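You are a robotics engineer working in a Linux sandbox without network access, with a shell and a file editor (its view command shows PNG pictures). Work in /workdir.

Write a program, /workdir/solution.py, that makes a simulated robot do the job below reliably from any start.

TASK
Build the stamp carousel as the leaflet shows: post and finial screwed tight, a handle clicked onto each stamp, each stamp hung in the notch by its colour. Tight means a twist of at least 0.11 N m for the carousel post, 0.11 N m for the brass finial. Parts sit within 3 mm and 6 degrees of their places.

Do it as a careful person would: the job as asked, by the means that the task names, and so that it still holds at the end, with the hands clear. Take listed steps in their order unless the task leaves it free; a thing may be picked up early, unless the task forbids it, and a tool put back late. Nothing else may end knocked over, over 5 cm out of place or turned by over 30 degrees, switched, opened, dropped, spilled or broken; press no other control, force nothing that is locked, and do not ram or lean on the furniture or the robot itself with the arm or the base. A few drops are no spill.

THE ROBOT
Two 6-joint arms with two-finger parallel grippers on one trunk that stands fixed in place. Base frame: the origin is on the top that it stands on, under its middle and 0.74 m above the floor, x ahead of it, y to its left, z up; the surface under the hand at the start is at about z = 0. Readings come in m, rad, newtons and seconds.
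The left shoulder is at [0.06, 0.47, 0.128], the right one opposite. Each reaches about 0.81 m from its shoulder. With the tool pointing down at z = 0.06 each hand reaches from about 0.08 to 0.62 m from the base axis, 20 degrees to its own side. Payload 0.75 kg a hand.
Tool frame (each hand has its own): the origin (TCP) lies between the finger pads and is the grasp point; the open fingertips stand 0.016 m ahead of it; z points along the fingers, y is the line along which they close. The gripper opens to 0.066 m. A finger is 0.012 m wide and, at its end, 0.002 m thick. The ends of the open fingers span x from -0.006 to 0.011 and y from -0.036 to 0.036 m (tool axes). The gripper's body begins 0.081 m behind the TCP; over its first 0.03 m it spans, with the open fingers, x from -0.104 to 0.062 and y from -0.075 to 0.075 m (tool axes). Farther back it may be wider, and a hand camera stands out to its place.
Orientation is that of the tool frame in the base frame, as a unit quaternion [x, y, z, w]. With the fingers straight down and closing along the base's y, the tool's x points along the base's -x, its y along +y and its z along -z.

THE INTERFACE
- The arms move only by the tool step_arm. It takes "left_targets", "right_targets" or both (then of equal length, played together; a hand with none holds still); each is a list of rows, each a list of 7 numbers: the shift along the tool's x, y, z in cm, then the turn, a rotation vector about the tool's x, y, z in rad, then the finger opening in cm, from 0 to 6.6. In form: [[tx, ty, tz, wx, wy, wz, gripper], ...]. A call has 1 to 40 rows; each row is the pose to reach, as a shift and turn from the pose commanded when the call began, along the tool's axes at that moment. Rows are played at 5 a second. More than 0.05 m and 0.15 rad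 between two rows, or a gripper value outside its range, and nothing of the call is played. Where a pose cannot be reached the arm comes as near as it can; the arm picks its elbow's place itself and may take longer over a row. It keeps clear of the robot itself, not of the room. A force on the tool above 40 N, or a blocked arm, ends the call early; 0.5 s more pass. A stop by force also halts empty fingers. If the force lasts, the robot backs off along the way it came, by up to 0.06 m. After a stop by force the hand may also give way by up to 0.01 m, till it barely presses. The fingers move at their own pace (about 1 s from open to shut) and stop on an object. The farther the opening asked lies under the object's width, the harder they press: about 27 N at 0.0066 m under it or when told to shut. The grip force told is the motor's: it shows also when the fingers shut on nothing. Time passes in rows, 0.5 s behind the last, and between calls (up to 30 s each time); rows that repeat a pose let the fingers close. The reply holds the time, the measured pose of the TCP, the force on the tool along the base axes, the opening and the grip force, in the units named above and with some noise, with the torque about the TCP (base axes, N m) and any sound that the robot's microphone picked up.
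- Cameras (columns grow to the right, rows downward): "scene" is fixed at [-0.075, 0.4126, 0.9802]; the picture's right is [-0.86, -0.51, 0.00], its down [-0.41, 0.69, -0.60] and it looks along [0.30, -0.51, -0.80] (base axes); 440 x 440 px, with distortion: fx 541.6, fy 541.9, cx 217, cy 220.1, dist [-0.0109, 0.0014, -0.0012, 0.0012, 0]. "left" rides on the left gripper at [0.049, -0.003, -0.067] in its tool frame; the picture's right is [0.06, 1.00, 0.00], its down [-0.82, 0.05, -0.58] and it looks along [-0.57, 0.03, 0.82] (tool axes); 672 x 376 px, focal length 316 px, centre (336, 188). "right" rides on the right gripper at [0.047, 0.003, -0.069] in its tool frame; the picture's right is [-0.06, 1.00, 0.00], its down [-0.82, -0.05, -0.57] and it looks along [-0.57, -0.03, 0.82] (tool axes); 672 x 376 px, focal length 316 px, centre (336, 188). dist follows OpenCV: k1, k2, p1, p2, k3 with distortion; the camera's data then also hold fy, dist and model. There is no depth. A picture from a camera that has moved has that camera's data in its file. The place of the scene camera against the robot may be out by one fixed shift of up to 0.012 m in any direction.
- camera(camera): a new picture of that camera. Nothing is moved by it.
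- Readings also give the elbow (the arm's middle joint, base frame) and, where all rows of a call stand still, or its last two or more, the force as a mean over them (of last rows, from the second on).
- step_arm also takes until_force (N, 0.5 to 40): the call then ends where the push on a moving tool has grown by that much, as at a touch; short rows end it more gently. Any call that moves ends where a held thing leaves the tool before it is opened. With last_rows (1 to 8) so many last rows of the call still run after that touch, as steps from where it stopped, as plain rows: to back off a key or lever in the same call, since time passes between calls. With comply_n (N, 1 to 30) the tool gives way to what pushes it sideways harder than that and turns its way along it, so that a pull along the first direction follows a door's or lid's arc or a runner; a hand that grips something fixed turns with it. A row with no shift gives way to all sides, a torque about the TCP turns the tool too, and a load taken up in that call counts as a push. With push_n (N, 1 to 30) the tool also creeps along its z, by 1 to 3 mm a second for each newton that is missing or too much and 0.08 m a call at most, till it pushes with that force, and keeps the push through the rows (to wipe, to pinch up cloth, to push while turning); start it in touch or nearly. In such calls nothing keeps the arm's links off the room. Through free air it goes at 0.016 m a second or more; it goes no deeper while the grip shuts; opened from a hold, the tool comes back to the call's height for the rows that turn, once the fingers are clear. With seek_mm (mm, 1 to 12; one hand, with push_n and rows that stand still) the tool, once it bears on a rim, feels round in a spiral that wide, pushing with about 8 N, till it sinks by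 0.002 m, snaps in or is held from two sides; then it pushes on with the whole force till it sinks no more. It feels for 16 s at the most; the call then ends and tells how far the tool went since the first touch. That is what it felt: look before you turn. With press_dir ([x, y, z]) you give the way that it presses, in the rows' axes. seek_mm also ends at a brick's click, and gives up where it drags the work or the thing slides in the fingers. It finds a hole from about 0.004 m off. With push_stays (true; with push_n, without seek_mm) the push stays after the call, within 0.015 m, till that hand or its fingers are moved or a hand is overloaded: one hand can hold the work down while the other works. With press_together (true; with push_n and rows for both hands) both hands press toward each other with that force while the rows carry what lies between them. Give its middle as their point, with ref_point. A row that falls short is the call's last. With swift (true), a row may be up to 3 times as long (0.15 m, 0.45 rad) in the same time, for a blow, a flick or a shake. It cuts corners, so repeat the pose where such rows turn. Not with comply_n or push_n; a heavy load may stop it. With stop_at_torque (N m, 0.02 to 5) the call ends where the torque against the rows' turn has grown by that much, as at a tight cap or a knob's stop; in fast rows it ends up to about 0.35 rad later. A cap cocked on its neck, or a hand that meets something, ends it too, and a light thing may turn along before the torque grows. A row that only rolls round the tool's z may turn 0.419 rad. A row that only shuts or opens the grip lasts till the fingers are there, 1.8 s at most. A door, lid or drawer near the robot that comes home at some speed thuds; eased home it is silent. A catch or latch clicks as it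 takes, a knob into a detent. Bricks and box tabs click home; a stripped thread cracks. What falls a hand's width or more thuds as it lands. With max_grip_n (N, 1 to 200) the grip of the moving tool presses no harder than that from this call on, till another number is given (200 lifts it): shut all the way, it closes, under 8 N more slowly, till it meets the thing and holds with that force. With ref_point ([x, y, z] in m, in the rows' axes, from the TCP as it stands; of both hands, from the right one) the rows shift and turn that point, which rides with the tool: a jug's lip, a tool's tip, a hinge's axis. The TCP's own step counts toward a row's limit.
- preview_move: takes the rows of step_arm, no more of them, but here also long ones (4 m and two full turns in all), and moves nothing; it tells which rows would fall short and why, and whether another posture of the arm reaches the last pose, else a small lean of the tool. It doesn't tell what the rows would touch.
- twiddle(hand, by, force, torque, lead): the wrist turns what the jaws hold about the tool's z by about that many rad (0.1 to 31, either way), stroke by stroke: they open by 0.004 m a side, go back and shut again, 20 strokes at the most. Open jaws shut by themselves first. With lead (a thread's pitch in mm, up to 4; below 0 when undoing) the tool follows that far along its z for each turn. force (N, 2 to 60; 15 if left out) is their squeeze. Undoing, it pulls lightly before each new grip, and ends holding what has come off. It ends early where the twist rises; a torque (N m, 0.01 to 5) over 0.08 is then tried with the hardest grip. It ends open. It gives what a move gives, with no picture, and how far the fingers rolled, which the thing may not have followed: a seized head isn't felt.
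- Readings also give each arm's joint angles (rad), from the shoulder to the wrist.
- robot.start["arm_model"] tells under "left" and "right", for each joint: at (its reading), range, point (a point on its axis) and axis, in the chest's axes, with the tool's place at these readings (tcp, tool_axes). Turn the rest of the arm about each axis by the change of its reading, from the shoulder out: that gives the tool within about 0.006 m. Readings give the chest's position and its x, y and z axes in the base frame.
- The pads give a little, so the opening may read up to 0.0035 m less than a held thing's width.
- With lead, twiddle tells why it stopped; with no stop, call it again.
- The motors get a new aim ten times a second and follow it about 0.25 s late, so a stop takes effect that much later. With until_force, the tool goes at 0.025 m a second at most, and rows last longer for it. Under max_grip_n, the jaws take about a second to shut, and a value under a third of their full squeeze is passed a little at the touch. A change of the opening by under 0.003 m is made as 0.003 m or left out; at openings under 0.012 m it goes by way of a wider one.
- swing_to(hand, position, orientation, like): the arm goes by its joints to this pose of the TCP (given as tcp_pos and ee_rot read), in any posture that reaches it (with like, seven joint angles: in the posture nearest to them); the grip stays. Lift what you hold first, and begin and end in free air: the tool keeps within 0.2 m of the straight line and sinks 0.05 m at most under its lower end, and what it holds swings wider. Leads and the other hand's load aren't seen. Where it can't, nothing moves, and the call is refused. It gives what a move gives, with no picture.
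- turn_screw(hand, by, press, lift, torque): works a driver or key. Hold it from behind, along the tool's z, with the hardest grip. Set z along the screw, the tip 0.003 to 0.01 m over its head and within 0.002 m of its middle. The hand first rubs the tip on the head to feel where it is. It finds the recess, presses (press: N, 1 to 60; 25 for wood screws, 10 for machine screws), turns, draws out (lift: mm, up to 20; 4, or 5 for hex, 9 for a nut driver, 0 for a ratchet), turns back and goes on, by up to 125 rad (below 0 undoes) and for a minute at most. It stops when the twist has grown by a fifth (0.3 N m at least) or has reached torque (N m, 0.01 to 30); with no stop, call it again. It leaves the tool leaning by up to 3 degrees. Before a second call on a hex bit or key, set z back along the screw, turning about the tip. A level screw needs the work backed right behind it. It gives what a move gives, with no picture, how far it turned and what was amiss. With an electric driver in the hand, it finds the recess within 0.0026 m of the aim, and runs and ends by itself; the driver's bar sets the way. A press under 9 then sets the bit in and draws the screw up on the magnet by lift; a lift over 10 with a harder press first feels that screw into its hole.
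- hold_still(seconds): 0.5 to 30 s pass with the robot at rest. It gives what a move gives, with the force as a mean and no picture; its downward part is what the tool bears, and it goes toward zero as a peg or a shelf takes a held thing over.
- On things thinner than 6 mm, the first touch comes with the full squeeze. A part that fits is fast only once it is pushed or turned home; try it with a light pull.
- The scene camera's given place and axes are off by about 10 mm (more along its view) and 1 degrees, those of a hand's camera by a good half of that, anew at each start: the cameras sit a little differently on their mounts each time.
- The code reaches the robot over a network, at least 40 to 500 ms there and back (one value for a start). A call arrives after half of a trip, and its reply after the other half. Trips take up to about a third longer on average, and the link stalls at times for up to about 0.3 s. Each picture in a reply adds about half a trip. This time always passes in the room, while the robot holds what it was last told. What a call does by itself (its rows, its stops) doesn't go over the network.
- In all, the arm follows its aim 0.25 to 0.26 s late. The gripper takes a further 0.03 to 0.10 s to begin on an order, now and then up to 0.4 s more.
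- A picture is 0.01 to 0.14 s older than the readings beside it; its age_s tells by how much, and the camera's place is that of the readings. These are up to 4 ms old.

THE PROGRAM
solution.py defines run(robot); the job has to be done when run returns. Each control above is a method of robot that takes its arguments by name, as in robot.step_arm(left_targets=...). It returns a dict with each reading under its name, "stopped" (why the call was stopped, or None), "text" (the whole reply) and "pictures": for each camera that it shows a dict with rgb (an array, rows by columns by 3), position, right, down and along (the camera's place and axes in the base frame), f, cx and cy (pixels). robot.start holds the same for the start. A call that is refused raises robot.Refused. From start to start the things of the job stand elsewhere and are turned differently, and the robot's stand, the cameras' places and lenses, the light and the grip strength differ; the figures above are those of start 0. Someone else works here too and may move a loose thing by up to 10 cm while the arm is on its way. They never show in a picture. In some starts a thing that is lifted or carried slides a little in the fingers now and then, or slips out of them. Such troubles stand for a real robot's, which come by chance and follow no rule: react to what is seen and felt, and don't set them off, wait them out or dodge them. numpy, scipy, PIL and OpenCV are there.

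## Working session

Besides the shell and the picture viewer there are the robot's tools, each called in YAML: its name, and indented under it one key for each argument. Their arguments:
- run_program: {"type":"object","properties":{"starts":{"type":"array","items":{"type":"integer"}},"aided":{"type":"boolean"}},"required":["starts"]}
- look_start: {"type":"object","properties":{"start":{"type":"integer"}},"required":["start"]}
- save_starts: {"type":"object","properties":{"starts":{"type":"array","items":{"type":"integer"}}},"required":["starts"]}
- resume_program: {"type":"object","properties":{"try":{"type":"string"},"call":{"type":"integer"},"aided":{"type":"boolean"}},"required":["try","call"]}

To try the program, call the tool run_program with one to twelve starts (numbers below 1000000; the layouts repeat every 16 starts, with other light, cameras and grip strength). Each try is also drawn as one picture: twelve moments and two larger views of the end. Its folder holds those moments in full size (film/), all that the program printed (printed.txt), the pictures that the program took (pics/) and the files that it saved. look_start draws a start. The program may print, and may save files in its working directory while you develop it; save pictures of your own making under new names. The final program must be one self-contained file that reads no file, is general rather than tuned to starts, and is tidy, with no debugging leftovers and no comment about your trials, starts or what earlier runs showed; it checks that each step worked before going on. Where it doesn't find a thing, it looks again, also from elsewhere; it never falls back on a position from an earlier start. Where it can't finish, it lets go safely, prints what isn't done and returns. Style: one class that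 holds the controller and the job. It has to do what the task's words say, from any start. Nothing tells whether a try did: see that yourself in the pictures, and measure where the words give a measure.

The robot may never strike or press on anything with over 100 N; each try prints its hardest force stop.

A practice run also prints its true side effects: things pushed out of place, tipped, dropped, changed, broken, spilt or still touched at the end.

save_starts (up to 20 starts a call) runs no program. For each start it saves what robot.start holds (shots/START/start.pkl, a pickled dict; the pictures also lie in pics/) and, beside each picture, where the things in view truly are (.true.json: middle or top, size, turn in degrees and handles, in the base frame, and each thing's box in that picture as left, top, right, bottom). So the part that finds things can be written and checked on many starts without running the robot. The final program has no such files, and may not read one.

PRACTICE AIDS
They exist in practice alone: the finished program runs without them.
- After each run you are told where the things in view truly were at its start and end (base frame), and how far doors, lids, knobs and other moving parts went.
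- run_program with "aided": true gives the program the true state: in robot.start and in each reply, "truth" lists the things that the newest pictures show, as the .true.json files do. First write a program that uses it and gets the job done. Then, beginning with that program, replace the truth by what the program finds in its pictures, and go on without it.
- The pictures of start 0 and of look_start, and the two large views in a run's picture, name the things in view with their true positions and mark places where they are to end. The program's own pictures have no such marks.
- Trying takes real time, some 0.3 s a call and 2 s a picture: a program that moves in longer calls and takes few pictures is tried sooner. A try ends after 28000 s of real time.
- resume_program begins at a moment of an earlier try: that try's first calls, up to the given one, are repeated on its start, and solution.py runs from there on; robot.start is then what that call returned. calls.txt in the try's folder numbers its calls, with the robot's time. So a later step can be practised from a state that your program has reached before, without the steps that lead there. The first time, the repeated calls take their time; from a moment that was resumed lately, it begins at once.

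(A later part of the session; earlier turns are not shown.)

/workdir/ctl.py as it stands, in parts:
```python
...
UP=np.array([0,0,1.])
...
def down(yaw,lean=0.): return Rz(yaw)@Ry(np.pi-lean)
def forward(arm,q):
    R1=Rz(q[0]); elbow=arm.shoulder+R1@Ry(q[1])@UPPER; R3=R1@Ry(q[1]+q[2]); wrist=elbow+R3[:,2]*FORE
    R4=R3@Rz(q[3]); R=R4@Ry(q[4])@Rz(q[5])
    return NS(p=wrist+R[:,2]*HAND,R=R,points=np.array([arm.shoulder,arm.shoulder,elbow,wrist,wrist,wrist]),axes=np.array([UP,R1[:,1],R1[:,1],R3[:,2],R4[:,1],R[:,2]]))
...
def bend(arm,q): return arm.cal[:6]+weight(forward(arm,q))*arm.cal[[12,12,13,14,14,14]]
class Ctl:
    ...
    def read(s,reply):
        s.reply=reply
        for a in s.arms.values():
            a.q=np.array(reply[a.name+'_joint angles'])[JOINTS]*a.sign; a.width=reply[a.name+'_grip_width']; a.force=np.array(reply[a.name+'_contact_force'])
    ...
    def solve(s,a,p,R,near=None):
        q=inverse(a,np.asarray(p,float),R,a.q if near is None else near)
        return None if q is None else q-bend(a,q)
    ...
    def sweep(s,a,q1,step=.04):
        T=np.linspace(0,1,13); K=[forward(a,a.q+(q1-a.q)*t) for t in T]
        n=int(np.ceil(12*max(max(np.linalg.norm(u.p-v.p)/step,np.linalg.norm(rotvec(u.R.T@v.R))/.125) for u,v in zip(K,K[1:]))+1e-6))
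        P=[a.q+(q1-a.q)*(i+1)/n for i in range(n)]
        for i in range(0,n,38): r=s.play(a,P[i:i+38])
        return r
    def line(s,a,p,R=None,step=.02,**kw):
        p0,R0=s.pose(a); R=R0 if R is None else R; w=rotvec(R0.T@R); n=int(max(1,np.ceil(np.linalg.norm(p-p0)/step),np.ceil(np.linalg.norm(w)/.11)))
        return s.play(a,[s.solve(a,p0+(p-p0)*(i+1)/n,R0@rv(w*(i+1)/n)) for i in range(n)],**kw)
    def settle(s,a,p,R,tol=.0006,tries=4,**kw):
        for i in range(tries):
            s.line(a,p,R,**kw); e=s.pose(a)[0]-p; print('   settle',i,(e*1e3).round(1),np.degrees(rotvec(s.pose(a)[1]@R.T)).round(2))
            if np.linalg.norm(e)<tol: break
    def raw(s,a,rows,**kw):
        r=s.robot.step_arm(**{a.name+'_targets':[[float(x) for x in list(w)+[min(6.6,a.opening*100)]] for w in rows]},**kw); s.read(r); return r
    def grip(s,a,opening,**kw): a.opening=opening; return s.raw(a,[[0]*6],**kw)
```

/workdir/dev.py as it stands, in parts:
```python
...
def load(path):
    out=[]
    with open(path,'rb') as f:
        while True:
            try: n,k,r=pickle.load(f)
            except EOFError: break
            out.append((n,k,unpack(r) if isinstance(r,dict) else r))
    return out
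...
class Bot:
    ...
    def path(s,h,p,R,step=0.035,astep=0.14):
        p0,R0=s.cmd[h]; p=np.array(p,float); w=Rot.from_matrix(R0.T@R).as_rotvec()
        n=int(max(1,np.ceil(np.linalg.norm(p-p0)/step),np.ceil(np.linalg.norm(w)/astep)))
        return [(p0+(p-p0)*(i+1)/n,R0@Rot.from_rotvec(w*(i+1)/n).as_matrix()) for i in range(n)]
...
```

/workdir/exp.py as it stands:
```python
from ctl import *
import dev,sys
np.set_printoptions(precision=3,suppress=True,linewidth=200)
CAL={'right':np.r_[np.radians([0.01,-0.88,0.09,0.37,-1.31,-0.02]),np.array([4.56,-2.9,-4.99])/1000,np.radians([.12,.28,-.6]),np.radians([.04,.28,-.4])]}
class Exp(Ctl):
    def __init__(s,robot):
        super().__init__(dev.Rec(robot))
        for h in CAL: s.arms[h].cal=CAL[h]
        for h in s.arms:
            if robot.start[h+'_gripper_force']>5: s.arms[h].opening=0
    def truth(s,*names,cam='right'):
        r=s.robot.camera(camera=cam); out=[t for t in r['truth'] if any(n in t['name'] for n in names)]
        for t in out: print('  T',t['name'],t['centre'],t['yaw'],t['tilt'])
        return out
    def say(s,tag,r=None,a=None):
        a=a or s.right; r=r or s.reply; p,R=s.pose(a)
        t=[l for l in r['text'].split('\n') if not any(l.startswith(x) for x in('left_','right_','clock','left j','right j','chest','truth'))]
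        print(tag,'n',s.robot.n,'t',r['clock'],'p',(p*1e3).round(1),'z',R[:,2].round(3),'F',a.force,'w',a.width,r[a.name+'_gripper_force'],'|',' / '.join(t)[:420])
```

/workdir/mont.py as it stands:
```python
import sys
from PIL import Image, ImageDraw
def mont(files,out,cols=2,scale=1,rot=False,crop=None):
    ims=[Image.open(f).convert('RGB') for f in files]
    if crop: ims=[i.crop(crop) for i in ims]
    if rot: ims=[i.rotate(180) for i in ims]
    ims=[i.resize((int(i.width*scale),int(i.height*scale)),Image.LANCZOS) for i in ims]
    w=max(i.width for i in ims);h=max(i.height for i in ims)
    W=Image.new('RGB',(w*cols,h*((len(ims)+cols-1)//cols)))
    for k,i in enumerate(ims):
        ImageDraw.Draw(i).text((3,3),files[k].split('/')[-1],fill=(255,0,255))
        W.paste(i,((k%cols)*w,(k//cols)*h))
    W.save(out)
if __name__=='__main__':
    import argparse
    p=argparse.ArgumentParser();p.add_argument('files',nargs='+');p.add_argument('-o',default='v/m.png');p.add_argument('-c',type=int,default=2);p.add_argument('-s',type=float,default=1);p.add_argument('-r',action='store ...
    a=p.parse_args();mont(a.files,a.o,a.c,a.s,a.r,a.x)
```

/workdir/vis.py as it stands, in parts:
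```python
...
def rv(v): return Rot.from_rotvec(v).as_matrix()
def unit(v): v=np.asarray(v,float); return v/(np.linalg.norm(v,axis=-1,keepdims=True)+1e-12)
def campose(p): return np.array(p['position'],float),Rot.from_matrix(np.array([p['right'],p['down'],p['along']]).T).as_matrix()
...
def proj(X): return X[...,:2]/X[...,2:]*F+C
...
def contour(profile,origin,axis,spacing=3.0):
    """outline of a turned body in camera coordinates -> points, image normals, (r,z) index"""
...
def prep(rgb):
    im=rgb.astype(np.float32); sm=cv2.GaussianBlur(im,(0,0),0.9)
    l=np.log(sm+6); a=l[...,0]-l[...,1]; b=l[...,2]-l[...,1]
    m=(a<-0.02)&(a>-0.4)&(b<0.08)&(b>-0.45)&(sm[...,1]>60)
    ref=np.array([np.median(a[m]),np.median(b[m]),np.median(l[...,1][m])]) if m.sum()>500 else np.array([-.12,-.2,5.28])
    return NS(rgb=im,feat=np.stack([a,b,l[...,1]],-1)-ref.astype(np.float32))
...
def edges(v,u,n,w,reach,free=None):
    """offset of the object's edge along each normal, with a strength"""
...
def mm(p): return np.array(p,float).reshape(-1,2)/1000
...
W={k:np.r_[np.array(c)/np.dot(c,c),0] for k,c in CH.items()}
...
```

```bash
cd /workdir; sed -i 's/^PLAY=.*/PLAY=np.radians([.2,.57,.38,.12,.2,.2])/' ctl.py; cat > solution.py <<'E'
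import sys; sys.path.insert(0,'/workdir')
from exp import *
def run(robot):
    s=Exp(robot); a=s.right
    s.raw(a,[[0]*6]*3,push_n=8,seek_mm=4); s.say('seek'); s.truth('post','foot')
    for i in range(3):
        r=s.robot.twiddle(hand='right',by=6.3,force=20,lead=1.25); s.read(r); s.say('twiddle'); s.truth('post','foot')
    print(r['text'])
E
```

```text
(no output)
```

resume_program:
  try: "runs/006_start0"
  call: 20
  aided: true

```text
start 0: the program ran to its end; ended at 65 s after 8 calls; force stops 0; side effects: none; picture: runs/008_start0/film.png
truly, at the start (base frame, m): carousel foot middle [0.264, -0.175, 0.019], turned 45.0 degrees; carousel wheel middle [0.423, -0.415, 0.012], turned 5.0 degrees; red stamp block middle [0.218, -0.015, 0.015], turned 58.0 degrees; yellow stamp block middle [0.277, 0.067, 0.015], turned -104.0 degrees; green stamp block middle [0.165, -0.31, 0.015], turned 108.0 degrees; blue stamp block middle [0.198, 0.078, 0.015], turned -26.0 degrees; purple stamp block middle [0.199, 0.152, 0.015], turned -133.0 degrees; pink stamp block middle [0.455, 0.105, 0.015], turned -94.0 degrees; carousel post middle [0.259, -0.339, 0.053], turned 105.0 degrees; brass finial middle [0.289, -0.423, 0.014], turned -102.0 degrees; stamp handle middle [0.418, 0.02, 0.022], turned 13.0 degrees; stamp handle middle [0.356, 0.0, 0.012], turned 159.0 degrees; stamp handle middle [0.415, -0.115, 0.012], turned -99.0 degrees; stamp handle middle [0.544, 0.075, 0.011], turned 159.0 degrees; stamp handle middle [0.465, -0.011, 0.038], turned 90.0 degrees; stamp handle middle [0.48, -0.158, 0.011], turned -60.0 degrees
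truly, at the end (base frame, m): carousel foot middle [0.264, -0.175, 0.019], turned 45.0 degrees; carousel wheel middle [0.423, -0.415, 0.012], turned 5.0 degrees; red stamp block middle [0.218, -0.015, 0.015], turned 58.0 degrees; yellow stamp block middle [0.277, 0.067, 0.015], turned -104.0 degrees; green stamp block middle [0.165, -0.31, 0.015], turned 108.0 degrees; blue stamp block middle [0.198, 0.078, 0.015], turned -26.0 degrees; purple stamp block middle [0.199, 0.152, 0.015], turned -133.0 degrees; pink stamp block middle [0.455, 0.105, 0.015], turned -94.0 degrees; carousel post middle [0.256, -0.252, 0.016], turned -3.0 degrees; brass finial middle [0.289, -0.423, 0.014], turned -102.0 degrees; stamp handle middle [0.418, 0.02, 0.022], turned 13.0 degrees; stamp handle middle [0.356, 0.0, 0.012], turned 159.0 degrees; stamp handle middle [0.415, -0.115, 0.012], turned -99.0 degrees; stamp handle middle [0.544, 0.075, 0.011], turned 159.0 degrees; stamp handle middle [0.465, -0.011, 0.038], turned 90.0 degrees; stamp handle middle [0.48, -0.158, 0.011], turned -60.0 degrees
seek n 1 t 39.3 p [ 269.  -174.4   91.5] z [ 0.028  0.054 -0.998] F [1.2 5.1 9. ] w 0.0189 26.8 | the right tool went since the first touch: [0.0003, -0.0051, -0.0077]
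  T carousel foot [0.264, -0.175, 0.019] 45.0 0
  T carousel post [0.268, -0.173, 0.091] 133.0 2
twiddle n 3 t 60.1 p [ 264.8 -181.4   85.7] z [ 0.021  0.032 -0.999] F [0.  1.  0.5] w 0.0 21.2 | fingers rolled: 2.618 / strokes: 2 / stopped: the grip shut on nothing
  T carousel foot [0.264, -0.175, 0.019] 45.0 0
  T carousel post [0.256, -0.252, 0.016] -3.0 100
twiddle n 5 t 62.4 p [ 264.7 -181.5   85.4] z [ 0.021  0.031 -0.999] F [ 0.5 -0.9  1. ] w 0.0 21.1 | fingers rolled: 0.0 / strokes: 0 / stopped: the jaws are shut, and hold nothing
  T carousel foot [0.264, -0.175, 0.019] 45.0 0
  T carousel post [0.256, -0.252, 0.016] -3.0 100
twiddle n 7 t 64.7 p [ 264.7 -181.5   85.4] z [ 0.021  0.031 -0.999] F [-0.3 -0.1  0.8] w 0.0 21.3 | fingers rolled: 0.0 / strokes: 0 / stopped: the jaws are shut, and hold nothing
  T carousel foot [0.264, -0.175, 0.019] 45.0 0
  T carousel post [0.256, -0.252, 0.016] -3.0 100
clock: 64.7
left_tcp_pos: [0.3953, 0.4696, 0.2532]
left_ee_rot: [0.0, 1.0, 0.002, -0.007]
left_contact_force: [0.6, 0.0, 0.6]
left_mean force: [0.27, -0.16, -0.03]
left_torque: [-0.01, -0.02, -0.01]
left_grip_width: 0.0659
left_gripper_force: 0.0
left_joint angles: [0.003, -0.068, 0.0, 1.567, -0.003, 1.658, 0.002]
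left_elbow: [0.099, 0.4699, 0.4311]
right_tcp_pos: [0.2653, -0.1831, 0.0845]
right_ee_rot: [-0.674, 0.738, -0.001, 0.009]
right_contact_force: [-0.3, -0.1, 0.8]
right_mean force: [-0.05, -0.08, 0.6]
right_torque: [0.06, -0.03, -0.03]
right_grip_width: 0.0
right_gripper_force: 21.3
right_joint angles: [0.953, 0.08, 0.0, 1.969, -0.005, 1.077, -0.525]
right_elbow: [0.1079, -0.402, 0.422]
chest position: [0.0001, 0.0, 0.1283]
chest axes: [[1.0, 0.0, 0.0], [0.0, 1.0, 0.0], [0.0, 0.0, 1.0]]
fingers rolled: 0.0
strokes: 0
stopped: the jaws are shut, and hold nothing
```

```bash
cd /workdir; ls runs/008_start0 runs/008_start0/pics runs/008_start0/film; cat runs/008_start0/calls.txt | cut -c1-250
```

```text
runs/008_start0:
calls.txt
film
film.png
log.pkl
pics
printed.txt
solution.py

runs/008_start0/film:
00_20s.png
01_20s.png
02_39s.png
03_39s.png
04_39s.png
05_39s.png
06_60s.png
07_60s.png
08_60s.png
09_60s.png
10_65s.png
11_65s.png

runs/008_start0/pics:
028_right.json
028_right.png
031_right.json
031_right.png
033_right.json
033_right.png
035_right.json
035_right.png
1 1.8 s step_arm
2 2.0 s camera
3 3.3 s step_arm
4 4.5 s step_arm
5 5.6 s step_arm
6 6.6 s step_arm
7 8.3 s step_arm
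8 9.3 s step_arm
9 10.3 s step_arm
10 11.3 s step_arm
11 12.6 s step_arm
12 12.8 s camera
13 14.4 s step_arm
14 14.6 s camera
15 16.5 s step_arm
16 16.6 s camera
17 17.9 s step_arm
18 19.0 s step_arm
19 20.0 s step_arm
20 21.0 s step_arm
21 39.3 s step_arm
22 39.4 s camera
23 60.1 s twiddle
24 60.2 s camera
25 62.4 s twiddle
26 62.5 s camera
27 64.7 s twiddle
28 64.8 s camera
```

View /workdir/runs/008_start0/film.png

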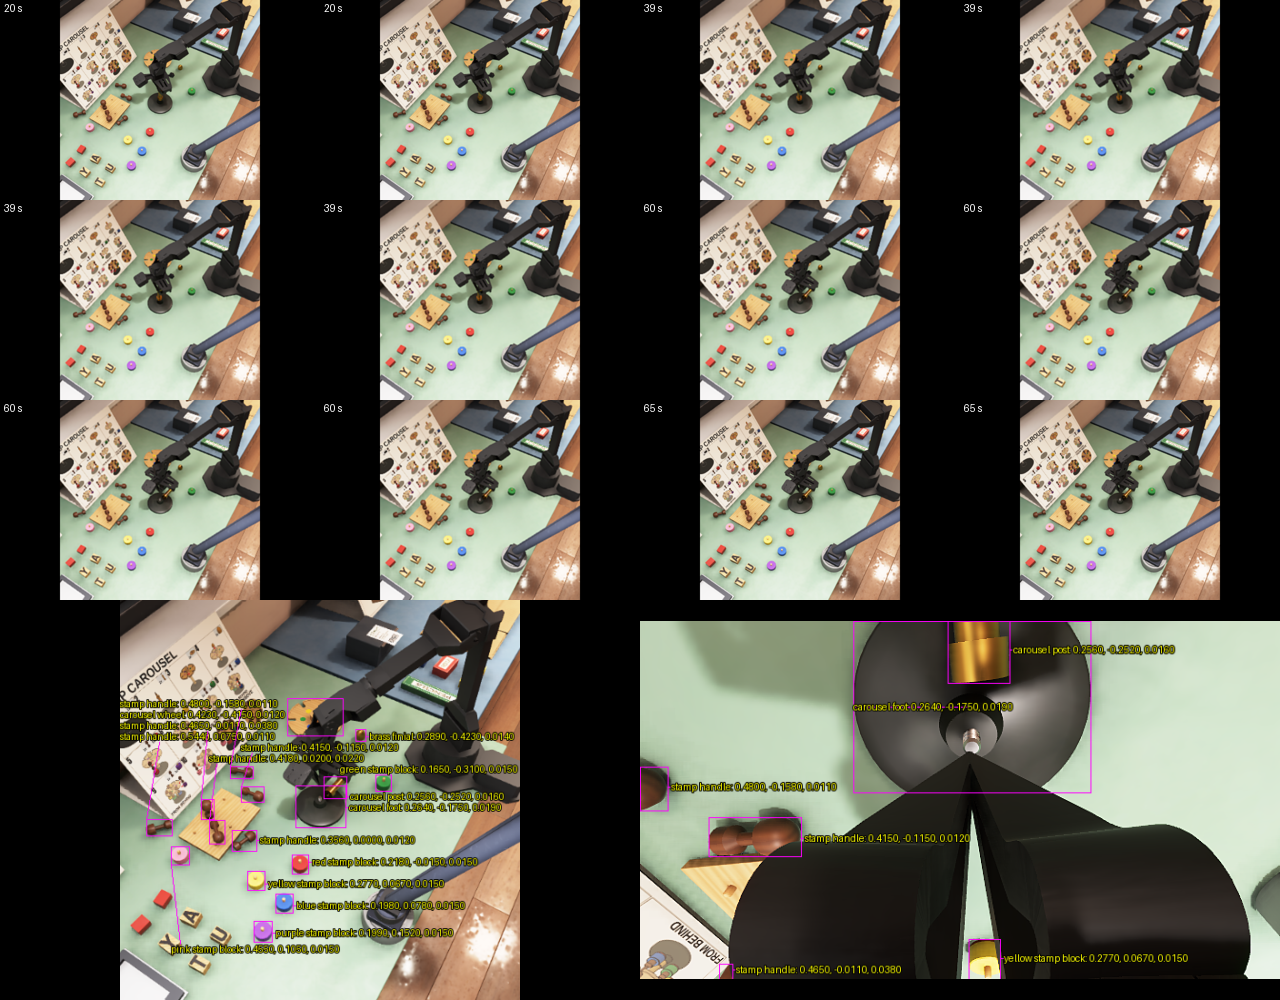

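```bash
cd /workdir; cat > solution.py <<'E'
import sys; sys.path.insert(0,'/workdir')
from exp import *
def run(robot):
    s=Exp(robot); a=s.right
    F=np.array([.264,-.1762,0]); R=down(.96)
    s.settle(a,F+[0,0,.102],R,tries=2); s.truth('post')
    for z in(.099,.096,.093):
        s.line(a,F+[0,0,z],R,step=.002,contact=True); s.say('down'); s.truth('post')
    for i in range(2):
        s.raw(a,[[0,0,0,0,0,.25*(k+1)] for k in range(6)],push_n=2); s.say('turn'); s.truth('post','foot')
    s.raw(a,[[0,0,-.4,0,0,0]]*2); s.say('pull'); s.truth('post','foot')
E
```

```text
(no output)
```

resume_program:
  try: "runs/006_start0"
  call: 20
  aided: true

```text
start 0: the program ran to its end; ended at 34 s after 15 calls; force stops 0; side effects: carousel post is still touched; picture: runs/009_start0/film.png
truly, at the start (base frame, m): carousel foot middle [0.264, -0.175, 0.019], turned 45.0 degrees; carousel wheel middle [0.423, -0.415, 0.012], turned 5.0 degrees; red stamp block middle [0.218, -0.015, 0.015], turned 58.0 degrees; yellow stamp block middle [0.277, 0.067, 0.015], turned -104.0 degrees; green stamp block middle [0.165, -0.31, 0.015], turned 108.0 degrees; blue stamp block middle [0.198, 0.078, 0.015], turned -26.0 degrees; purple stamp block middle [0.199, 0.152, 0.015], turned -133.0 degrees; pink stamp block middle [0.455, 0.105, 0.015], turned -94.0 degrees; carousel post middle [0.259, -0.339, 0.053], turned 105.0 degrees; brass finial middle [0.289, -0.423, 0.014], turned -102.0 degrees; stamp handle middle [0.418, 0.02, 0.022], turned 13.0 degrees; stamp handle middle [0.356, 0.0, 0.012], turned 159.0 degrees; stamp handle middle [0.415, -0.115, 0.012], turned -99.0 degrees; stamp handle middle [0.544, 0.075, 0.011], turned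 159.0 degrees; stamp handle middle [0.465, -0.011, 0.038], turned 90.0 degrees; stamp handle middle [0.48, -0.158, 0.011], turned -60.0 degrees
truly, at the end (base frame, m): carousel foot middle [0.264, -0.175, 0.019], turned 45.0 degrees; carousel wheel middle [0.423, -0.415, 0.012], turned 5.0 degrees; red stamp block middle [0.218, -0.015, 0.015], turned 58.0 degrees; yellow stamp block middle [0.277, 0.067, 0.015], turned -104.0 degrees; green stamp block middle [0.165, -0.31, 0.015], turned 108.0 degrees; blue stamp block middle [0.198, 0.078, 0.015], turned -26.0 degrees; purple stamp block middle [0.199, 0.152, 0.015], turned -133.0 degrees; pink stamp block middle [0.455, 0.105, 0.015], turned -94.0 degrees; carousel post middle [0.262, -0.177, 0.09], turned -46.0 degrees; brass finial middle [0.289, -0.423, 0.014], turned -102.0 degrees; stamp handle middle [0.418, 0.02, 0.022], turned 13.0 degrees; stamp handle middle [0.356, 0.0, 0.012], turned 159.0 degrees; stamp handle middle [0.415, -0.115, 0.012], turned -99.0 degrees; stamp handle middle [0.544, 0.075, 0.011], turned 159.0 degrees; stamp handle middle [0.465, -0.011, 0.038], turned 90.0 degrees; stamp handle middle [0.48, -0.158, 0.011], turned -60.0 degrees
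   settle 0 [0.8 0.4 0.3] [ 0.21 -0.18 -0.19]
   settle 1 [0.8 0.4 0.3] [ 0.21 -0.19  0.1 ]
  T carousel post [0.264, -0.174, 0.094] 126.0 1
down n 4 t 24.6 p [ 264.9 -175.6  101.4] z [ 0.005  0.006 -1.   ] F [ 1.1  1.6 -0.9] w 0.0208 27.3 | 
  T carousel post [0.264, -0.174, 0.093] 126.0 1
down n 6 t 26.2 p [ 264.9 -175.6  100.1] z [ 0.007  0.009 -1.   ] F [0.8 1.  0. ] w 0.0208 26.5 | 
  T carousel post [0.265, -0.174, 0.092] 126.0 1
down n 8 t 28.1 p [ 264.9 -176.2   98.4] z [ 0.009  0.009 -1.   ] F [0.3 0.1 2.9] w 0.0208 27.0 | 
  T carousel post [0.265, -0.174, 0.091] 126.0 1
turn n 10 t 30.1 p [ 265.6 -176.2   98.5] z [ 0.011  0.01  -1.   ] F [-0.1 -0.5  2.5] w 0.0208 26.9 | 
  T carousel foot [0.264, -0.175, 0.019] 45.0 0
  T carousel post [0.267, -0.176, 0.091] 40.0 1
turn n 12 t 32.1 p [ 265.  -175.2   98.2] z [ 0.012  0.012 -1.   ] F [-0.4 -0.6 -0.9] w 0.0208 26.9 | 
  T carousel foot [0.264, -0.175, 0.019] 45.0 0
  T carousel post [0.263, -0.176, 0.09] -46.0 0
pull n 14 t 33.4 p [ 264.  -176.7   98.2] z [ 0.007  0.005 -1.   ] F [-1.4 -1.5 -1.8] w 0.0208 26.6 | 
  T carousel foot [0.264, -0.175, 0.019] 45.0 0
  T carousel post [0.262, -0.177, 0.09] -46.0 1
```

```bash
cd /workdir; cat > solution.py <<'E'
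import sys; sys.path.insert(0,'/workdir')
from exp import *
def run(robot):
    s=Exp(robot); a=s.right; a.opening=.066
    s.line(a,np.array([.264,-.18,.14]))
    for p,lean in(([.256,-.19,.075],.0),([.256,-.20,.07],.45)):
        s.sweep(a,s.solve(a,p,down(-np.pi/2,lean))); s.truth('post')
E
```

```text
(no output)
```

resume_program:
  try: "runs/008_start0"
  call: 24
  aided: true

```text
start 0: the program ran to its end; ended at 70 s after 5 calls; force stops 0; side effects: none; picture: runs/010_start0/film.png
truly, at the start (base frame, m): carousel foot middle [0.264, -0.175, 0.019], turned 45.0 degrees; carousel wheel middle [0.423, -0.415, 0.012], turned 5.0 degrees; red stamp block middle [0.218, -0.015, 0.015], turned 58.0 degrees; yellow stamp block middle [0.277, 0.067, 0.015], turned -104.0 degrees; green stamp block middle [0.165, -0.31, 0.015], turned 108.0 degrees; blue stamp block middle [0.198, 0.078, 0.015], turned -26.0 degrees; purple stamp block middle [0.199, 0.152, 0.015], turned -133.0 degrees; pink stamp block middle [0.455, 0.105, 0.015], turned -94.0 degrees; carousel post middle [0.259, -0.339, 0.053], turned 105.0 degrees; brass finial middle [0.289, -0.423, 0.014], turned -102.0 degrees; stamp handle middle [0.418, 0.02, 0.022], turned 13.0 degrees; stamp handle middle [0.356, 0.0, 0.012], turned 159.0 degrees; stamp handle middle [0.415, -0.115, 0.012], turned -99.0 degrees; stamp handle middle [0.544, 0.075, 0.011], turned 159.0 degrees; stamp handle middle [0.465, -0.011, 0.038], turned 90.0 degrees; stamp handle middle [0.48, -0.158, 0.011], turned -60.0 degrees
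truly, at the end (base frame, m): carousel foot middle [0.264, -0.175, 0.019], turned 45.0 degrees; carousel wheel middle [0.423, -0.415, 0.012], turned 5.0 degrees; red stamp block middle [0.218, -0.015, 0.015], turned 58.0 degrees; yellow stamp block middle [0.277, 0.067, 0.015], turned -104.0 degrees; green stamp block middle [0.165, -0.31, 0.015], turned 108.0 degrees; blue stamp block middle [0.198, 0.078, 0.015], turned -26.0 degrees; purple stamp block middle [0.199, 0.152, 0.015], turned -133.0 degrees; pink stamp block middle [0.455, 0.105, 0.015], turned -94.0 degrees; carousel post middle [0.256, -0.252, 0.016], turned -3.0 degrees; brass finial middle [0.289, -0.423, 0.014], turned -102.0 degrees; stamp handle middle [0.418, 0.02, 0.022], turned 13.0 degrees; stamp handle middle [0.356, 0.0, 0.012], turned 159.0 degrees; stamp handle middle [0.415, -0.115, 0.012], turned -99.0 degrees; stamp handle middle [0.544, 0.075, 0.011], turned 159.0 degrees; stamp handle middle [0.465, -0.011, 0.038], turned 90.0 degrees; stamp handle middle [0.48, -0.158, 0.011], turned -60.0 degrees
  T carousel post [0.256, -0.252, 0.016] -3.0 100
  T carousel post [0.256, -0.252, 0.016] -3.0 100
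```

```bash
cd /workdir; ls runs/010_start0/pics; python3 mont.py -r -c 1 -s 1.5 runs/010_start0/pics/*.png -o v/m.png
```

```text
031_right.json
031_right.png
035_right.json
035_right.png
037_right.json
037_right.png
```

```bash
cd /workdir; python3 mont.py -r -c 2 -s 1 runs/010_start0/pics/035*.png runs/010_start0/pics/037*.png runs/009_start0/pics/*0_right.png -o v/m.png; ls runs/009_start0/pics
```

```text
028_right.json
028_right.png
030_right.json
030_right.png
033_right.json
033_right.png
035_right.json
035_right.png
037_right.json
037_right.png
040_right.json
040_right.png
042_right.json
042_right.png
```

View /workdir/v/m.png

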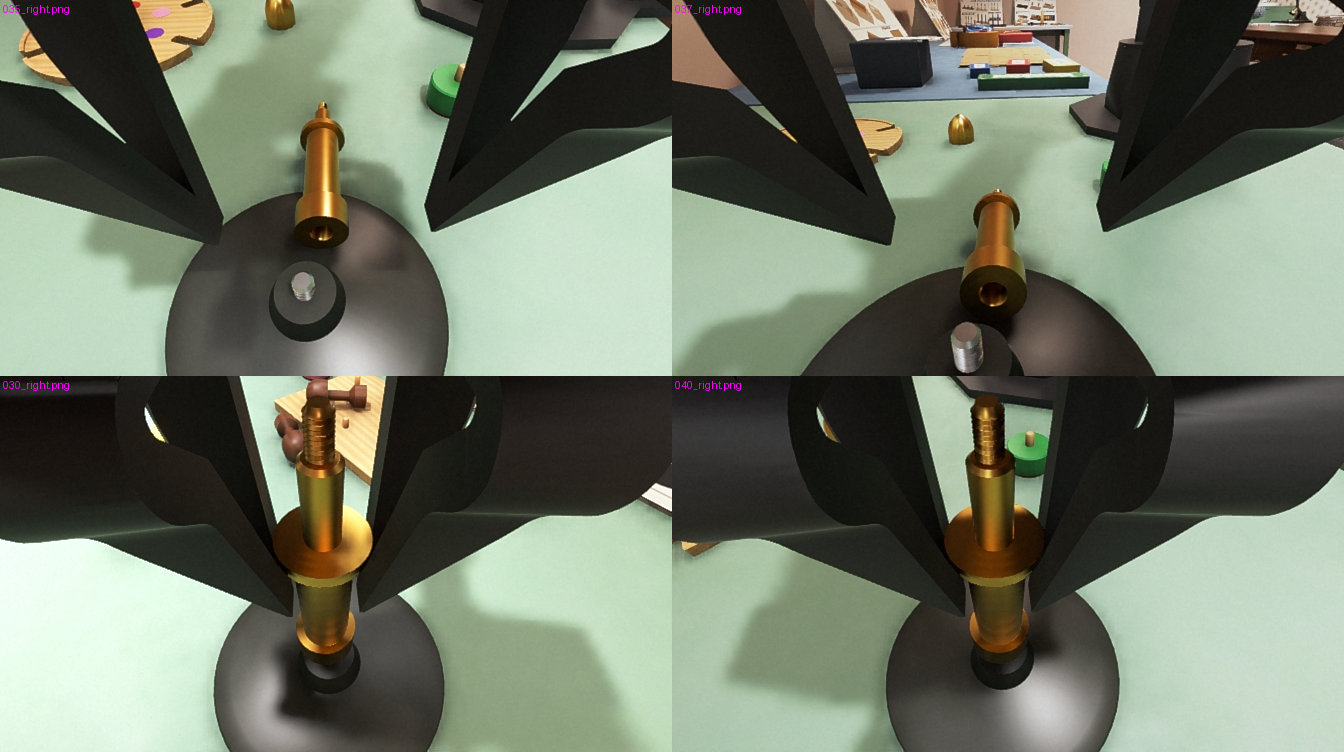

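```bash
cd /workdir; cat >> exp.py <<'E'
import vis
from scipy.optimize import least_squares
PR={k:vis.mm(v) for k,v in dict(post=[0,0,12,0,12,14,9,14,9,66,13,66,13,70,5,70,5,93,4,94,3,94,3,105,2,106,0,106],
 foot=[0,0,60,0,60,6,58,7.5,15.5,15,12,26,4,26,4,37,3,38,0,38],finial=[0,0,12.4,0,12.4,11.5,10.8,18,6.7,23,1.5,27,0,27]).items()}
def truecam(a,p,q):
    t0,R0=vis.campose(p); k=forward(a,q); dq=bend(a,q); t=t0+k.R@a.cal[6:9]; R=rv(k.R@a.cal[9:12])@R0
    for j in range(5,-1,-1):
        Q=rv(k.axes[j]*dq[j]); t=k.points[j]+Q@(t-k.points[j]); R=Q@R
    return t,R
def fit1(v,name,o,ax,w,sig,reaches=(8,5,3,2),dark=False):
    x=np.zeros(5); B=np.linalg.svd(ax[None])[2][1:]; pr=PR[name]; kk=np.arange(len(pr))
    def pose(x): return v.R.T@(o+x[:3]-v.t),v.R.T@vis.unit(ax+x[3:]@B)
    for reach in reaches:
        oc,ac=pose(x); X,n,S,Bc=vis.contour(pr,oc,ac); e,st,fi,fo=vis.edges(v,vis.proj(X),n,w,reach); ok=(st>.15)&(fo[:,2]>-.9 if dark else True)
        S,n,e=S[ok],n[ok],e[ok]; r=np.interp(S[:,0],kk,pr[:,0]); z=np.interp(S[:,0],kk,pr[:,1]); rad=np.c_[r*np.cos(S[:,1]),r*np.sin(S[:,1])]@Bc[:2]
        def fun(x):
            oc,a2=pose(x); res=((vis.proj(oc+np.outer(z,a2)+rad@rv(np.cross(ac,a2)).T)-e)*n).sum(1); c=(reach*.25)**2
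            return np.r_[np.sign(res)*np.sqrt(c*np.log1p(res**2/c)),x/sig]
        x=least_squares(fun,x,x_scale=.001).x
    return o+x[:3],vis.unit(ax+x[3:]@B),np.sqrt(np.mean(fun(x)**2)).round(2),e
def view(s,a):
    r=s.robot.camera(camera=a.name); p=r['pictures'][a.name]; v=vis.prep(p['rgb']); v.t,v.R=truecam(a,p,a.q); v.truth=r.get('truth'); return v
E
cat > t3.py <<'E'
from exp import *
import pickle
s0=pickle.load(open('shots/0/start.pkl','rb'))
class Fake: start=s0
c=Ctl(Fake); a=c.right; a.cal=CAL['right']; ims=[]
for n,k,r in dev.load('runs/009_start0/log.pkl'):
    if n=='step_arm': c.read(r)
    if n=='camera':
        p=r['pictures']['right']; v=vis.prep(p['rgb']); v.t,v.R=truecam(a,p,a.q); P,R=c.pose(a)
        o,ax,rms,e=fit1(v,'post',P+R[:,2]*.061,-R[:,2],vis.W['post'],np.array([.004,.004,.004,.05,.05]))
        f,_,rms2,e2=fit1(v,'foot',np.array([.264,-.175,0]),UP,[0,0,-1],np.array([.004,.004,.001,.001,.001]),dark=True)
        print('post',o*1e3,np.degrees(ax[:2]),rms,len(e),'inhand',R.T@(o-P)*1e3,'foot',f*1e3,rms2,'off',(o-f)*1e3,'mid',(o+ax*.053)*1e3,[t['centre'] for t in r['truth'] if 'post' in t['name']])
        im=p['rgb'].copy()
        for u in np.r_[e,e2]: cv2.circle(im,tuple(int(i) for i in u.round()),1,(255,0,255),-1)
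        ims.append(im[::-1,::-1])
cv2.imwrite('v/m.png',np.hstack([ims[0],ims[-1]])[:,:,::-1])
E
python3 t3.py
```

```text
post [ 264.517 -173.224   41.916] [ 0.172 -0.708] 0.42 336 inhand [-1.652  1.743 60.342] foot [ 264.41  -174.967   -0.006] 0.26 off [ 0.107  1.743 41.923] mid [ 264.676 -173.879   94.912] [[0.264, -0.174, 0.094]]
post [ 264.663 -172.978   40.66 ] [ 0.101 -0.823] 0.42 337 inhand [-1.512  1.76  60.787] foot [ 264.483 -174.82    -0.203] 0.28 off [ 0.179  1.841 40.863] mid [ 264.756 -173.739   93.654] [[0.264, -0.174, 0.093]]
post [ 264.945 -172.456   39.579] [-0.013 -1.011] 0.43 335 inhand [-1.923  1.826 60.521] foot [ 264.366 -174.852   -0.068] 0.27 off [ 0.579  2.396 39.648] mid [ 264.933 -173.391   92.571] [[0.265, -0.174, 0.092]]
post [ 264.958 -172.589   38.449] [-0.132 -1.055] 0.42 336 inhand [-2.29   2.216 60.026] foot [ 264.296 -174.768    0.123] 0.26 off [ 0.662  2.18  38.326] mid [ 264.836 -173.565   91.44 ] [[0.265, -0.174, 0.091]]
post [ 268.996 -176.152   38.485] [-0.794 -0.611] 0.44 344 inhand [-2.622  0.961 59.999] foot [ 265.396 -175.129    0.097] 0.19 off [ 3.6   -1.023 38.387] mid [ 268.261 -176.717   91.477] [[0.267, -0.176, 0.091]]
post [ 264.799 -177.465   37.621] [-0.367 -0.331] 0.45 333 inhand [-3.089  0.496 60.529] foot [ 264.98  -175.734    0.007] 0.09 off [-0.181 -1.731 37.614] mid [ 264.46  -177.772   90.619] [[0.263, -0.176, 0.09]]
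post [ 263.936 -177.715   37.516] [-0.675 -1.298] 0.44 345 inhand [-1.379  0.159 60.65 ] foot [ 264.722 -175.82    -0.145] 0.18 off [-0.786 -1.895 37.66 ] mid [ 263.311 -178.916   90.499] [[0.262, -0.177, 0.09]]
```

```bash
cd /workdir; cat >> exp.py <<'E'
def measure(s,a,F,depth=.061,name='post',show=True):
    v=view(s,a); P,R=s.pose(a)
    o,ax,rms,e=fit1(v,name,P+R[:,2]*depth,-R[:,2],vis.W['post'],np.array([.004,.004,.004,.05,.05]))
    f,_,rms2,e2=fit1(v,'foot',F,UP,[0,0,-1],np.array([.004,.004,.001,.001,.001]),dark=True)
    print('  M',name,o*1e3,np.degrees(ax[:2]),rms,'inhand',R.T@(o-P)*1e3,'off',(o-f)*1e3,[(t['centre'],t['yaw']) for t in v.truth if name in t['name'] or 'foot' in t['name']])
    return o,ax,f
E
cat > solution.py <<'E'
import sys; sys.path.insert(0,'/workdir')
from exp import *
def run(robot):
    s=Exp(robot); a=s.right
    F=np.array([.264,-.175,0])
    for z in(.042,.0405,.0345):
        o,ax,f=measure(s,a,F); P,R=s.pose(a); Q=rv(np.cross(ax,UP))
        s.line(a,f+[0,0,z]+Q@(P-o),Q@R,step=.002,contact=z<.038); s.say('move')
    for i in range(2):
        o,ax,f=measure(s,a,F); P,R=s.pose(a)
        s.raw(a,[[0,0,0,0,0,.14*(k+1)] for k in range(11)],push_n=3,ref_point=[float(x) for x in R.T@(o-P)]); s.say('turn')
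    measure(s,a,F)
    s.raw(a,[[0,0,-1.2,0,0,0]]*2); s.say('pull'); measure(s,a,F)
E
```

```text
(no output)
```

resume_program:
  try: "runs/006_start0"
  call: 20
  aided: true

```text
start 0: the program ran to its end; ended at 34 s after 13 calls; force stops 0; side effects: carousel post is still touched; picture: runs/011_start0/film.png
truly, at the start (base frame, m): carousel foot middle [0.264, -0.175, 0.019], turned 45.0 degrees; carousel wheel middle [0.423, -0.415, 0.012], turned 5.0 degrees; red stamp block middle [0.218, -0.015, 0.015], turned 58.0 degrees; yellow stamp block middle [0.277, 0.067, 0.015], turned -104.0 degrees; green stamp block middle [0.165, -0.31, 0.015], turned 108.0 degrees; blue stamp block middle [0.198, 0.078, 0.015], turned -26.0 degrees; purple stamp block middle [0.199, 0.152, 0.015], turned -133.0 degrees; pink stamp block middle [0.455, 0.105, 0.015], turned -94.0 degrees; carousel post middle [0.259, -0.339, 0.053], turned 105.0 degrees; brass finial middle [0.289, -0.423, 0.014], turned -102.0 degrees; stamp handle middle [0.418, 0.02, 0.022], turned 13.0 degrees; stamp handle middle [0.356, 0.0, 0.012], turned 159.0 degrees; stamp handle middle [0.415, -0.115, 0.012], turned -99.0 degrees; stamp handle middle [0.544, 0.075, 0.011], turned 159.0 degrees; stamp handle middle [0.465, -0.011, 0.038], turned 90.0 degrees; stamp handle middle [0.48, -0.158, 0.011], turned -60.0 degrees
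truly, at the end (base frame, m): carousel foot middle [0.261, -0.18, 0.02], turned 44.0 degrees; carousel wheel middle [0.423, -0.415, 0.012], turned 5.0 degrees; red stamp block middle [0.218, -0.015, 0.015], turned 58.0 degrees; yellow stamp block middle [0.277, 0.067, 0.015], turned -104.0 degrees; green stamp block middle [0.165, -0.31, 0.015], turned 108.0 degrees; blue stamp block middle [0.198, 0.078, 0.015], turned -26.0 degrees; purple stamp block middle [0.199, 0.152, 0.015], turned -133.0 degrees; pink stamp block middle [0.455, 0.105, 0.015], turned -94.0 degrees; carousel post middle [0.261, -0.18, 0.084], turned -48.0 degrees; brass finial middle [0.289, -0.423, 0.014], turned -102.0 degrees; stamp handle middle [0.418, 0.02, 0.022], turned 13.0 degrees; stamp handle middle [0.356, 0.0, 0.012], turned 159.0 degrees; stamp handle middle [0.415, -0.115, 0.012], turned -99.0 degrees; stamp handle middle [0.544, 0.075, 0.011], turned 159.0 degrees; stamp handle middle [0.465, -0.011, 0.038], turned 90.0 degrees; stamp handle middle [0.48, -0.158, 0.011], turned -60.0 degrees
  M post [ 264.765 -172.297   43.822] [ 0.286 -0.666] 0.44 inhand [-1.23   1.593 60.901] off [ 0.388  2.521 44.081] [([0.264, -0.175, 0.019], 45.0), ([0.265, -0.173, 0.097], 125.0)]
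move n 2 t 22.6 p [ 264.5 -176.   103.5] z [ 0.008 -0.001 -1.   ] F [ 1.7  3.4 -0.9] w 0.0208 26.8 | 
  M post [ 264.874 -173.955   42.476] [-0.082 -0.378] 0.42 inhand [-1.617  1.287 61.039] off [ 0.45   0.874 42.79 ] [([0.264, -0.175, 0.019], 45.0), ([0.264, -0.174, 0.095], 125.0)]
move n 4 t 24.1 p [ 264.7 -177.3  102.7] z [ 0.01  -0.006 -1.   ] F [ 1.9  1.5 -1.1] w 0.0208 27.2 | 
  M post [ 265.376 -175.362   42.018] [-0.18 -0.05] 0.42 inhand [-1.871  1.278 60.679] off [ 0.706 -0.522 42.239] [([0.264, -0.175, 0.019], 45.0), ([0.265, -0.176, 0.095], 125.0)]
move n 6 t 26.0 p [ 264.9 -175.1   97. ] z [ 0.014  0.    -1.   ] F [-0.3  0.4  0.7] w 0.0208 27.3 | 
  M post [ 264.786 -174.647   36.337] [0.235 0.665] 0.43 inhand [ 0.181  1.029 60.704] off [ 0.276  0.203 36.366] [([0.264, -0.175, 0.019], 45.0), ([0.265, -0.174, 0.089], 125.0)]
turn n 8 t 29.2 p [ 263.4 -174.7   91.7] z [ 0.017  0.005 -1.   ] F [1.4 2.9 0.7] w 0.0208 27.1 | 
  M post [ 265.3   -174.592   31.281] [-0.034 -0.553] 0.43 inhand [-0.845  0.348 60.417] off [-0.156 -0.355 31.152] [([0.264, -0.175, 0.019], 44.0), ([0.264, -0.175, 0.084], 38.0)]
turn n 10 t 32.3 p [ 265.5 -173.8   91. ] z [ 0.019  0.013 -1.   ] F [1.3 3.  1.6] w 0.0208 27.2 | right hand out of reach, approached as far as the arm can: row 11 (row 11: joint 6 at its end (1 is at the shoulder); short by 0.0 m and 0.035 rad)
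  M post [ 265.197 -175.403   31.034] [-0.079 -0.603] 0.44 inhand [-2.746 -0.131 59.904] off [ 0.023 -0.2   30.833] [([0.264, -0.175, 0.019], 44.0), ([0.264, -0.175, 0.083], -48.0)]
pull n 12 t 33.7 p [ 262.8 -179.1   92. ] z [-0.002 -0.012 -1.   ] F [ -1.3  -2.5 -10. ] w 0.0208 26.9 | 
  M post [ 261.806 -180.616   31.789] [ 0.334 -0.553] 0.44 inhand [-1.121 -0.326 60.268] off [ 0.373 -0.148 30.952] [([0.261, -0.18, 0.02], 44.0), ([0.261, -0.18, 0.084], -48.0)]
```

```bash
cd /workdir; tail -4 runs/011_start0/calls.txt; cat > solution.py <<'E'
import sys; sys.path.insert(0,'/workdir')
from exp import *
def run(robot):
    s=Exp(robot); a=s.right
    F=np.array([.264,-.175,0])
    for i in range(2):
        r=s.robot.twiddle(hand='right',by=31,force=15,lead=1.25,torque=.2); s.read(r); s.say('twiddle'); s.truth('post','foot')
E
```

```text
30 32.3 s step_arm
31 32.4 s camera
32 33.7 s step_arm
33 33.8 s camera
```

resume_program:
  try: "runs/011_start0"
  call: 30
  aided: true

```text
start 0: the program ran to its end; ended at 171 s after 4 calls; force stops 0; side effects: none; picture: runs/012_start0/film.png
truly, at the start (base frame, m): carousel foot middle [0.264, -0.175, 0.019], turned 45.0 degrees; carousel wheel middle [0.423, -0.415, 0.012], turned 5.0 degrees; red stamp block middle [0.218, -0.015, 0.015], turned 58.0 degrees; yellow stamp block middle [0.277, 0.067, 0.015], turned -104.0 degrees; green stamp block middle [0.165, -0.31, 0.015], turned 108.0 degrees; blue stamp block middle [0.198, 0.078, 0.015], turned -26.0 degrees; purple stamp block middle [0.199, 0.152, 0.015], turned -133.0 degrees; pink stamp block middle [0.455, 0.105, 0.015], turned -94.0 degrees; carousel post middle [0.259, -0.339, 0.053], turned 105.0 degrees; brass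 finial middle [0.289, -0.423, 0.014], turned -102.0 degrees; stamp handle middle [0.418, 0.02, 0.022], turned 13.0 degrees; stamp handle middle [0.356, 0.0, 0.012], turned 159.0 degrees; stamp handle middle [0.415, -0.115, 0.012], turned -99.0 degrees; stamp handle middle [0.544, 0.075, 0.011], turned 159.0 degrees; stamp handle middle [0.465, -0.011, 0.038], turned 90.0 degrees; stamp handle middle [0.48, -0.158, 0.011], turned -60.0 degrees
truly, at the end (base frame, m): carousel foot middle [0.263, -0.181, 0.019], turned 34.0 degrees; carousel wheel middle [0.423, -0.415, 0.012], turned 5.0 degrees; red stamp block middle [0.218, -0.015, 0.015], turned 58.0 degrees; yellow stamp block middle [0.277, 0.067, 0.015], turned -104.0 degrees; green stamp block middle [0.165, -0.31, 0.015], turned 108.0 degrees; blue stamp block middle [0.198, 0.078, 0.015], turned -26.0 degrees; purple stamp block middle [0.199, 0.152, 0.015], turned -133.0 degrees; pink stamp block middle [0.455, 0.105, 0.015], turned -94.0 degrees; carousel post middle [0.263, -0.181, 0.079], turned 107.0 degrees; brass finial middle [0.289, -0.423, 0.014], turned -102.0 degrees; stamp handle middle [0.418, 0.02, 0.022], turned 13.0 degrees; stamp handle middle [0.356, 0.0, 0.012], turned 159.0 degrees; stamp handle middle [0.415, -0.115, 0.012], turned -99.0 degrees; stamp handle middle [0.544, 0.075, 0.011], turned 159.0 degrees; stamp handle middle [0.465, -0.011, 0.038], turned 90.0 degrees; stamp handle middle [0.48, -0.158, 0.011], turned -60.0 degrees
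twiddle n 1 t 98.3 p [ 265.2 -175.2   87.3] z [ 0.011 -0.007 -1.   ] F [1.2 1.3 0.5] w 0.0332 0.0 | fingers rolled: 6.859 / strokes: 8
  T carousel foot [0.264, -0.175, 0.019] 43.0 0
  T carousel post [0.264, -0.175, 0.082] -77.0 0
twiddle n 3 t 170.5 p [ 264.1 -180.8   79. ] z [ 0.009 -0.02  -1.   ] F [-1.6 -1.3 -1. ] w 0.0524 0.0 | fingers rolled: 15.708 / strokes: 6
  T carousel foot [0.263, -0.181, 0.019] 34.0 0
  T carousel post [0.263, -0.181, 0.079] 107.0 0
```

```bash
cd /workdir; cat > solution.py <<'E'
import sys; sys.path.insert(0,'/workdir')
from exp import *
def run(robot):
    s=Exp(robot); a=s.right; a.opening=.045
    F=np.array([.263,-.181,0]); print(a.q)
    def tq(tag): print(tag,s.reply['clock'],'tq',s.reply['right_torque'],'F',a.force,'roll',a.q[5],'w',a.width,s.reply['stopped'],[l for l in s.reply['text'].split('\n') if 'mean' in l and 'right' in l or 'sound' in l])
    P,R=s.pose(a); R=down(np.arctan2(-R[1,0],-R[0,0]))
    s.settle(a,F+[0,0,.100],R,tries=2)
    q=a.q.copy(); q[5]=-1.5; s.sweep(a,q); P,R=s.pose(a); R=down(np.arctan2(-R[1,0],-R[0,0])); s.settle(a,F+[0,0,.100],R,tries=2)
    for i in range(3): s.raw(a,[[0,0,0,0,0,.03*(k+1)] for k in range(3)]); tq('free')
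    s.grip(a,0); tq('grip')
    for i in range(8): s.raw(a,[[0,0,0,0,0,.03*(k+1)] for k in range(3)]); tq('turn')
    s.truth('post','foot')
    s.raw(a,[[0,0,0,0,0,.1*(k+1)] for k in range(5)],push_n=8); tq('push turn'); s.say('')
    s.truth('post','foot')
    s.raw(a,[[0,0,0,0,0,.1*(k+1)] for k in range(5)],push_n=15); tq('push turn'); s.say('')
    s.truth('post','foot')
E
```

```text
(no output)
```

resume_program:
  try: "runs/012_start0"
  call: 34
  aided: true

```text
start 0: the program ran to its end; ended at 202 s after 22 calls; force stops 0; side effects: carousel post is still touched; picture: runs/013_start0/film.png
truly, at the start (base frame, m): carousel foot middle [0.264, -0.175, 0.019], turned 45.0 degrees; carousel wheel middle [0.423, -0.415, 0.012], turned 5.0 degrees; red stamp block middle [0.218, -0.015, 0.015], turned 58.0 degrees; yellow stamp block middle [0.277, 0.067, 0.015], turned -104.0 degrees; green stamp block middle [0.165, -0.31, 0.015], turned 108.0 degrees; blue stamp block middle [0.198, 0.078, 0.015], turned -26.0 degrees; purple stamp block middle [0.199, 0.152, 0.015], turned -133.0 degrees; pink stamp block middle [0.455, 0.105, 0.015], turned -94.0 degrees; carousel post middle [0.259, -0.339, 0.053], turned 105.0 degrees; brass finial middle [0.289, -0.423, 0.014], turned -102.0 degrees; stamp handle middle [0.418, 0.02, 0.022], turned 13.0 degrees; stamp handle middle [0.356, 0.0, 0.012], turned 159.0 degrees; stamp handle middle [0.415, -0.115, 0.012], turned -99.0 degrees; stamp handle middle [0.544, 0.075, 0.011], turned 159.0 degrees; stamp handle middle [0.465, -0.011, 0.038], turned 90.0 degrees; stamp handle middle [0.48, -0.158, 0.011], turned -60.0 degrees
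truly, at the end (base frame, m): carousel foot middle [0.261, -0.182, 0.019], turned 24.0 degrees; carousel wheel middle [0.423, -0.415, 0.012], turned 5.0 degrees; red stamp block middle [0.218, -0.015, 0.015], turned 58.0 degrees; yellow stamp block middle [0.277, 0.067, 0.015], turned -104.0 degrees; green stamp block middle [0.165, -0.31, 0.015], turned 108.0 degrees; blue stamp block middle [0.198, 0.078, 0.015], turned -26.0 degrees; purple stamp block middle [0.199, 0.152, 0.015], turned -133.0 degrees; pink stamp block middle [0.455, 0.105, 0.015], turned -94.0 degrees; carousel post middle [0.261, -0.182, 0.079], turned 76.0 degrees; brass finial middle [0.289, -0.423, 0.014], turned -102.0 degrees; stamp handle middle [0.418, 0.02, 0.022], turned 13.0 degrees; stamp handle middle [0.356, 0.0, 0.012], turned 159.0 degrees; stamp handle middle [0.415, -0.115, 0.012], turned -99.0 degrees; stamp handle middle [0.544, 0.075, 0.011], turned 159.0 degrees; stamp handle middle [0.465, -0.011, 0.038], turned 90.0 degrees; stamp handle middle [0.48, -0.158, 0.011], turned -60.0 degrees
[ 0.967  0.119  1.941 -0.028  1.115  2.658]
   settle 0 [-0.1  0.9 -1.3] [-0.34  0.01 -0.26]
   settle 1 [1.  0.9 1.2] [ 0.17 -0.16 -0.1 ]
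   settle 0 [ 1.2 -0.   0.6] [ 0.14 -0.   -0.12]
   settle 1 [ 0.3 -0.6 -0.2] [-0.    0.09 -0.17]
free 183.9 tq [-0.02, 0.07, -0.01] F [-0.2  0.1  0.9] roll -1.408 w 0.0454 None []
free 185.1 tq [-0.09, 0.02, 0.02] F [0.4 1.2 1.2] roll -1.318 w 0.0454 None []
free 186.3 tq [0.0, 0.06, -0.01] F [ 0.  -0.7  1.2] roll -1.225 w 0.0454 None []
grip 187.6 tq [-0.18, 0.11, -0.01] F [1.7 3.3 1. ] roll -1.227 w 0.0235 None ['right_mean force: [1.61, 1.85, 0.54]']
turn 188.9 tq [-0.03, -0.07, 0.12] F [1.2 2.1 1. ] roll -1.15 w 0.0235 None []
turn 190.2 tq [-0.11, 0.04, 0.18] F [4.3 3.9 5.7] roll -1.063 w 0.0235 None []
turn 191.4 tq [0.04, 0.05, 0.13] F [ 1.6  2.2 -0.1] roll -0.972 w 0.0232 None []
turn 192.6 tq [-0.08, 0.07, 0.2] F [2.8 1.9 0.9] roll -0.89 w 0.0232 None []
turn 193.8 tq [-0.11, 0.02, 0.24] F [3.1 3.2 2.6] roll -0.801 w 0.0232 None []
turn 195.1 tq [-0.12, 0.06, 0.27] F [4.  3.7 1.6] roll -0.716 w 0.0232 None []
turn 196.3 tq [0.0, -0.04, 0.35] F [2.4 0.9 0.4] roll -0.634 w 0.0232 None []
turn 197.6 tq [-0.01, -0.05, 0.3] F [0.2 0.  1.1] roll -0.546 w 0.0232 None []
  T carousel foot [0.261, -0.182, 0.019] 28.0 0
  T carousel post [0.261, -0.182, 0.079] 80.0 0
push turn 199.4 tq [-0.09, 0.12, 0.27] F [1.5 1.5 7.5] roll -0.038 w 0.0221 None []
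 n 19 t 199.4 p [ 263.2 -180.3   93.2] z [ 0.008  0.002 -1.   ] F [1.5 1.5 7.5] w 0.0221 26.7 | 
  T carousel foot [0.261, -0.182, 0.019] 24.0 0
  T carousel post [0.261, -0.182, 0.079] 76.0 0
push turn 201.4 tq [0.01, -0.01, 0.08] F [-0.4 -2.2 10.3] roll 0.485 w 0.02 None []
 n 21 t 201.4 p [ 264.2 -181.3   84. ] z [ 0.007  0.001 -1.   ] F [-0.4 -2.2 10.3] w 0.02 26.3 | 
  T carousel foot [0.261, -0.182, 0.019] 24.0 0
  T carousel post [0.261, -0.182, 0.079] 76.0 0
```

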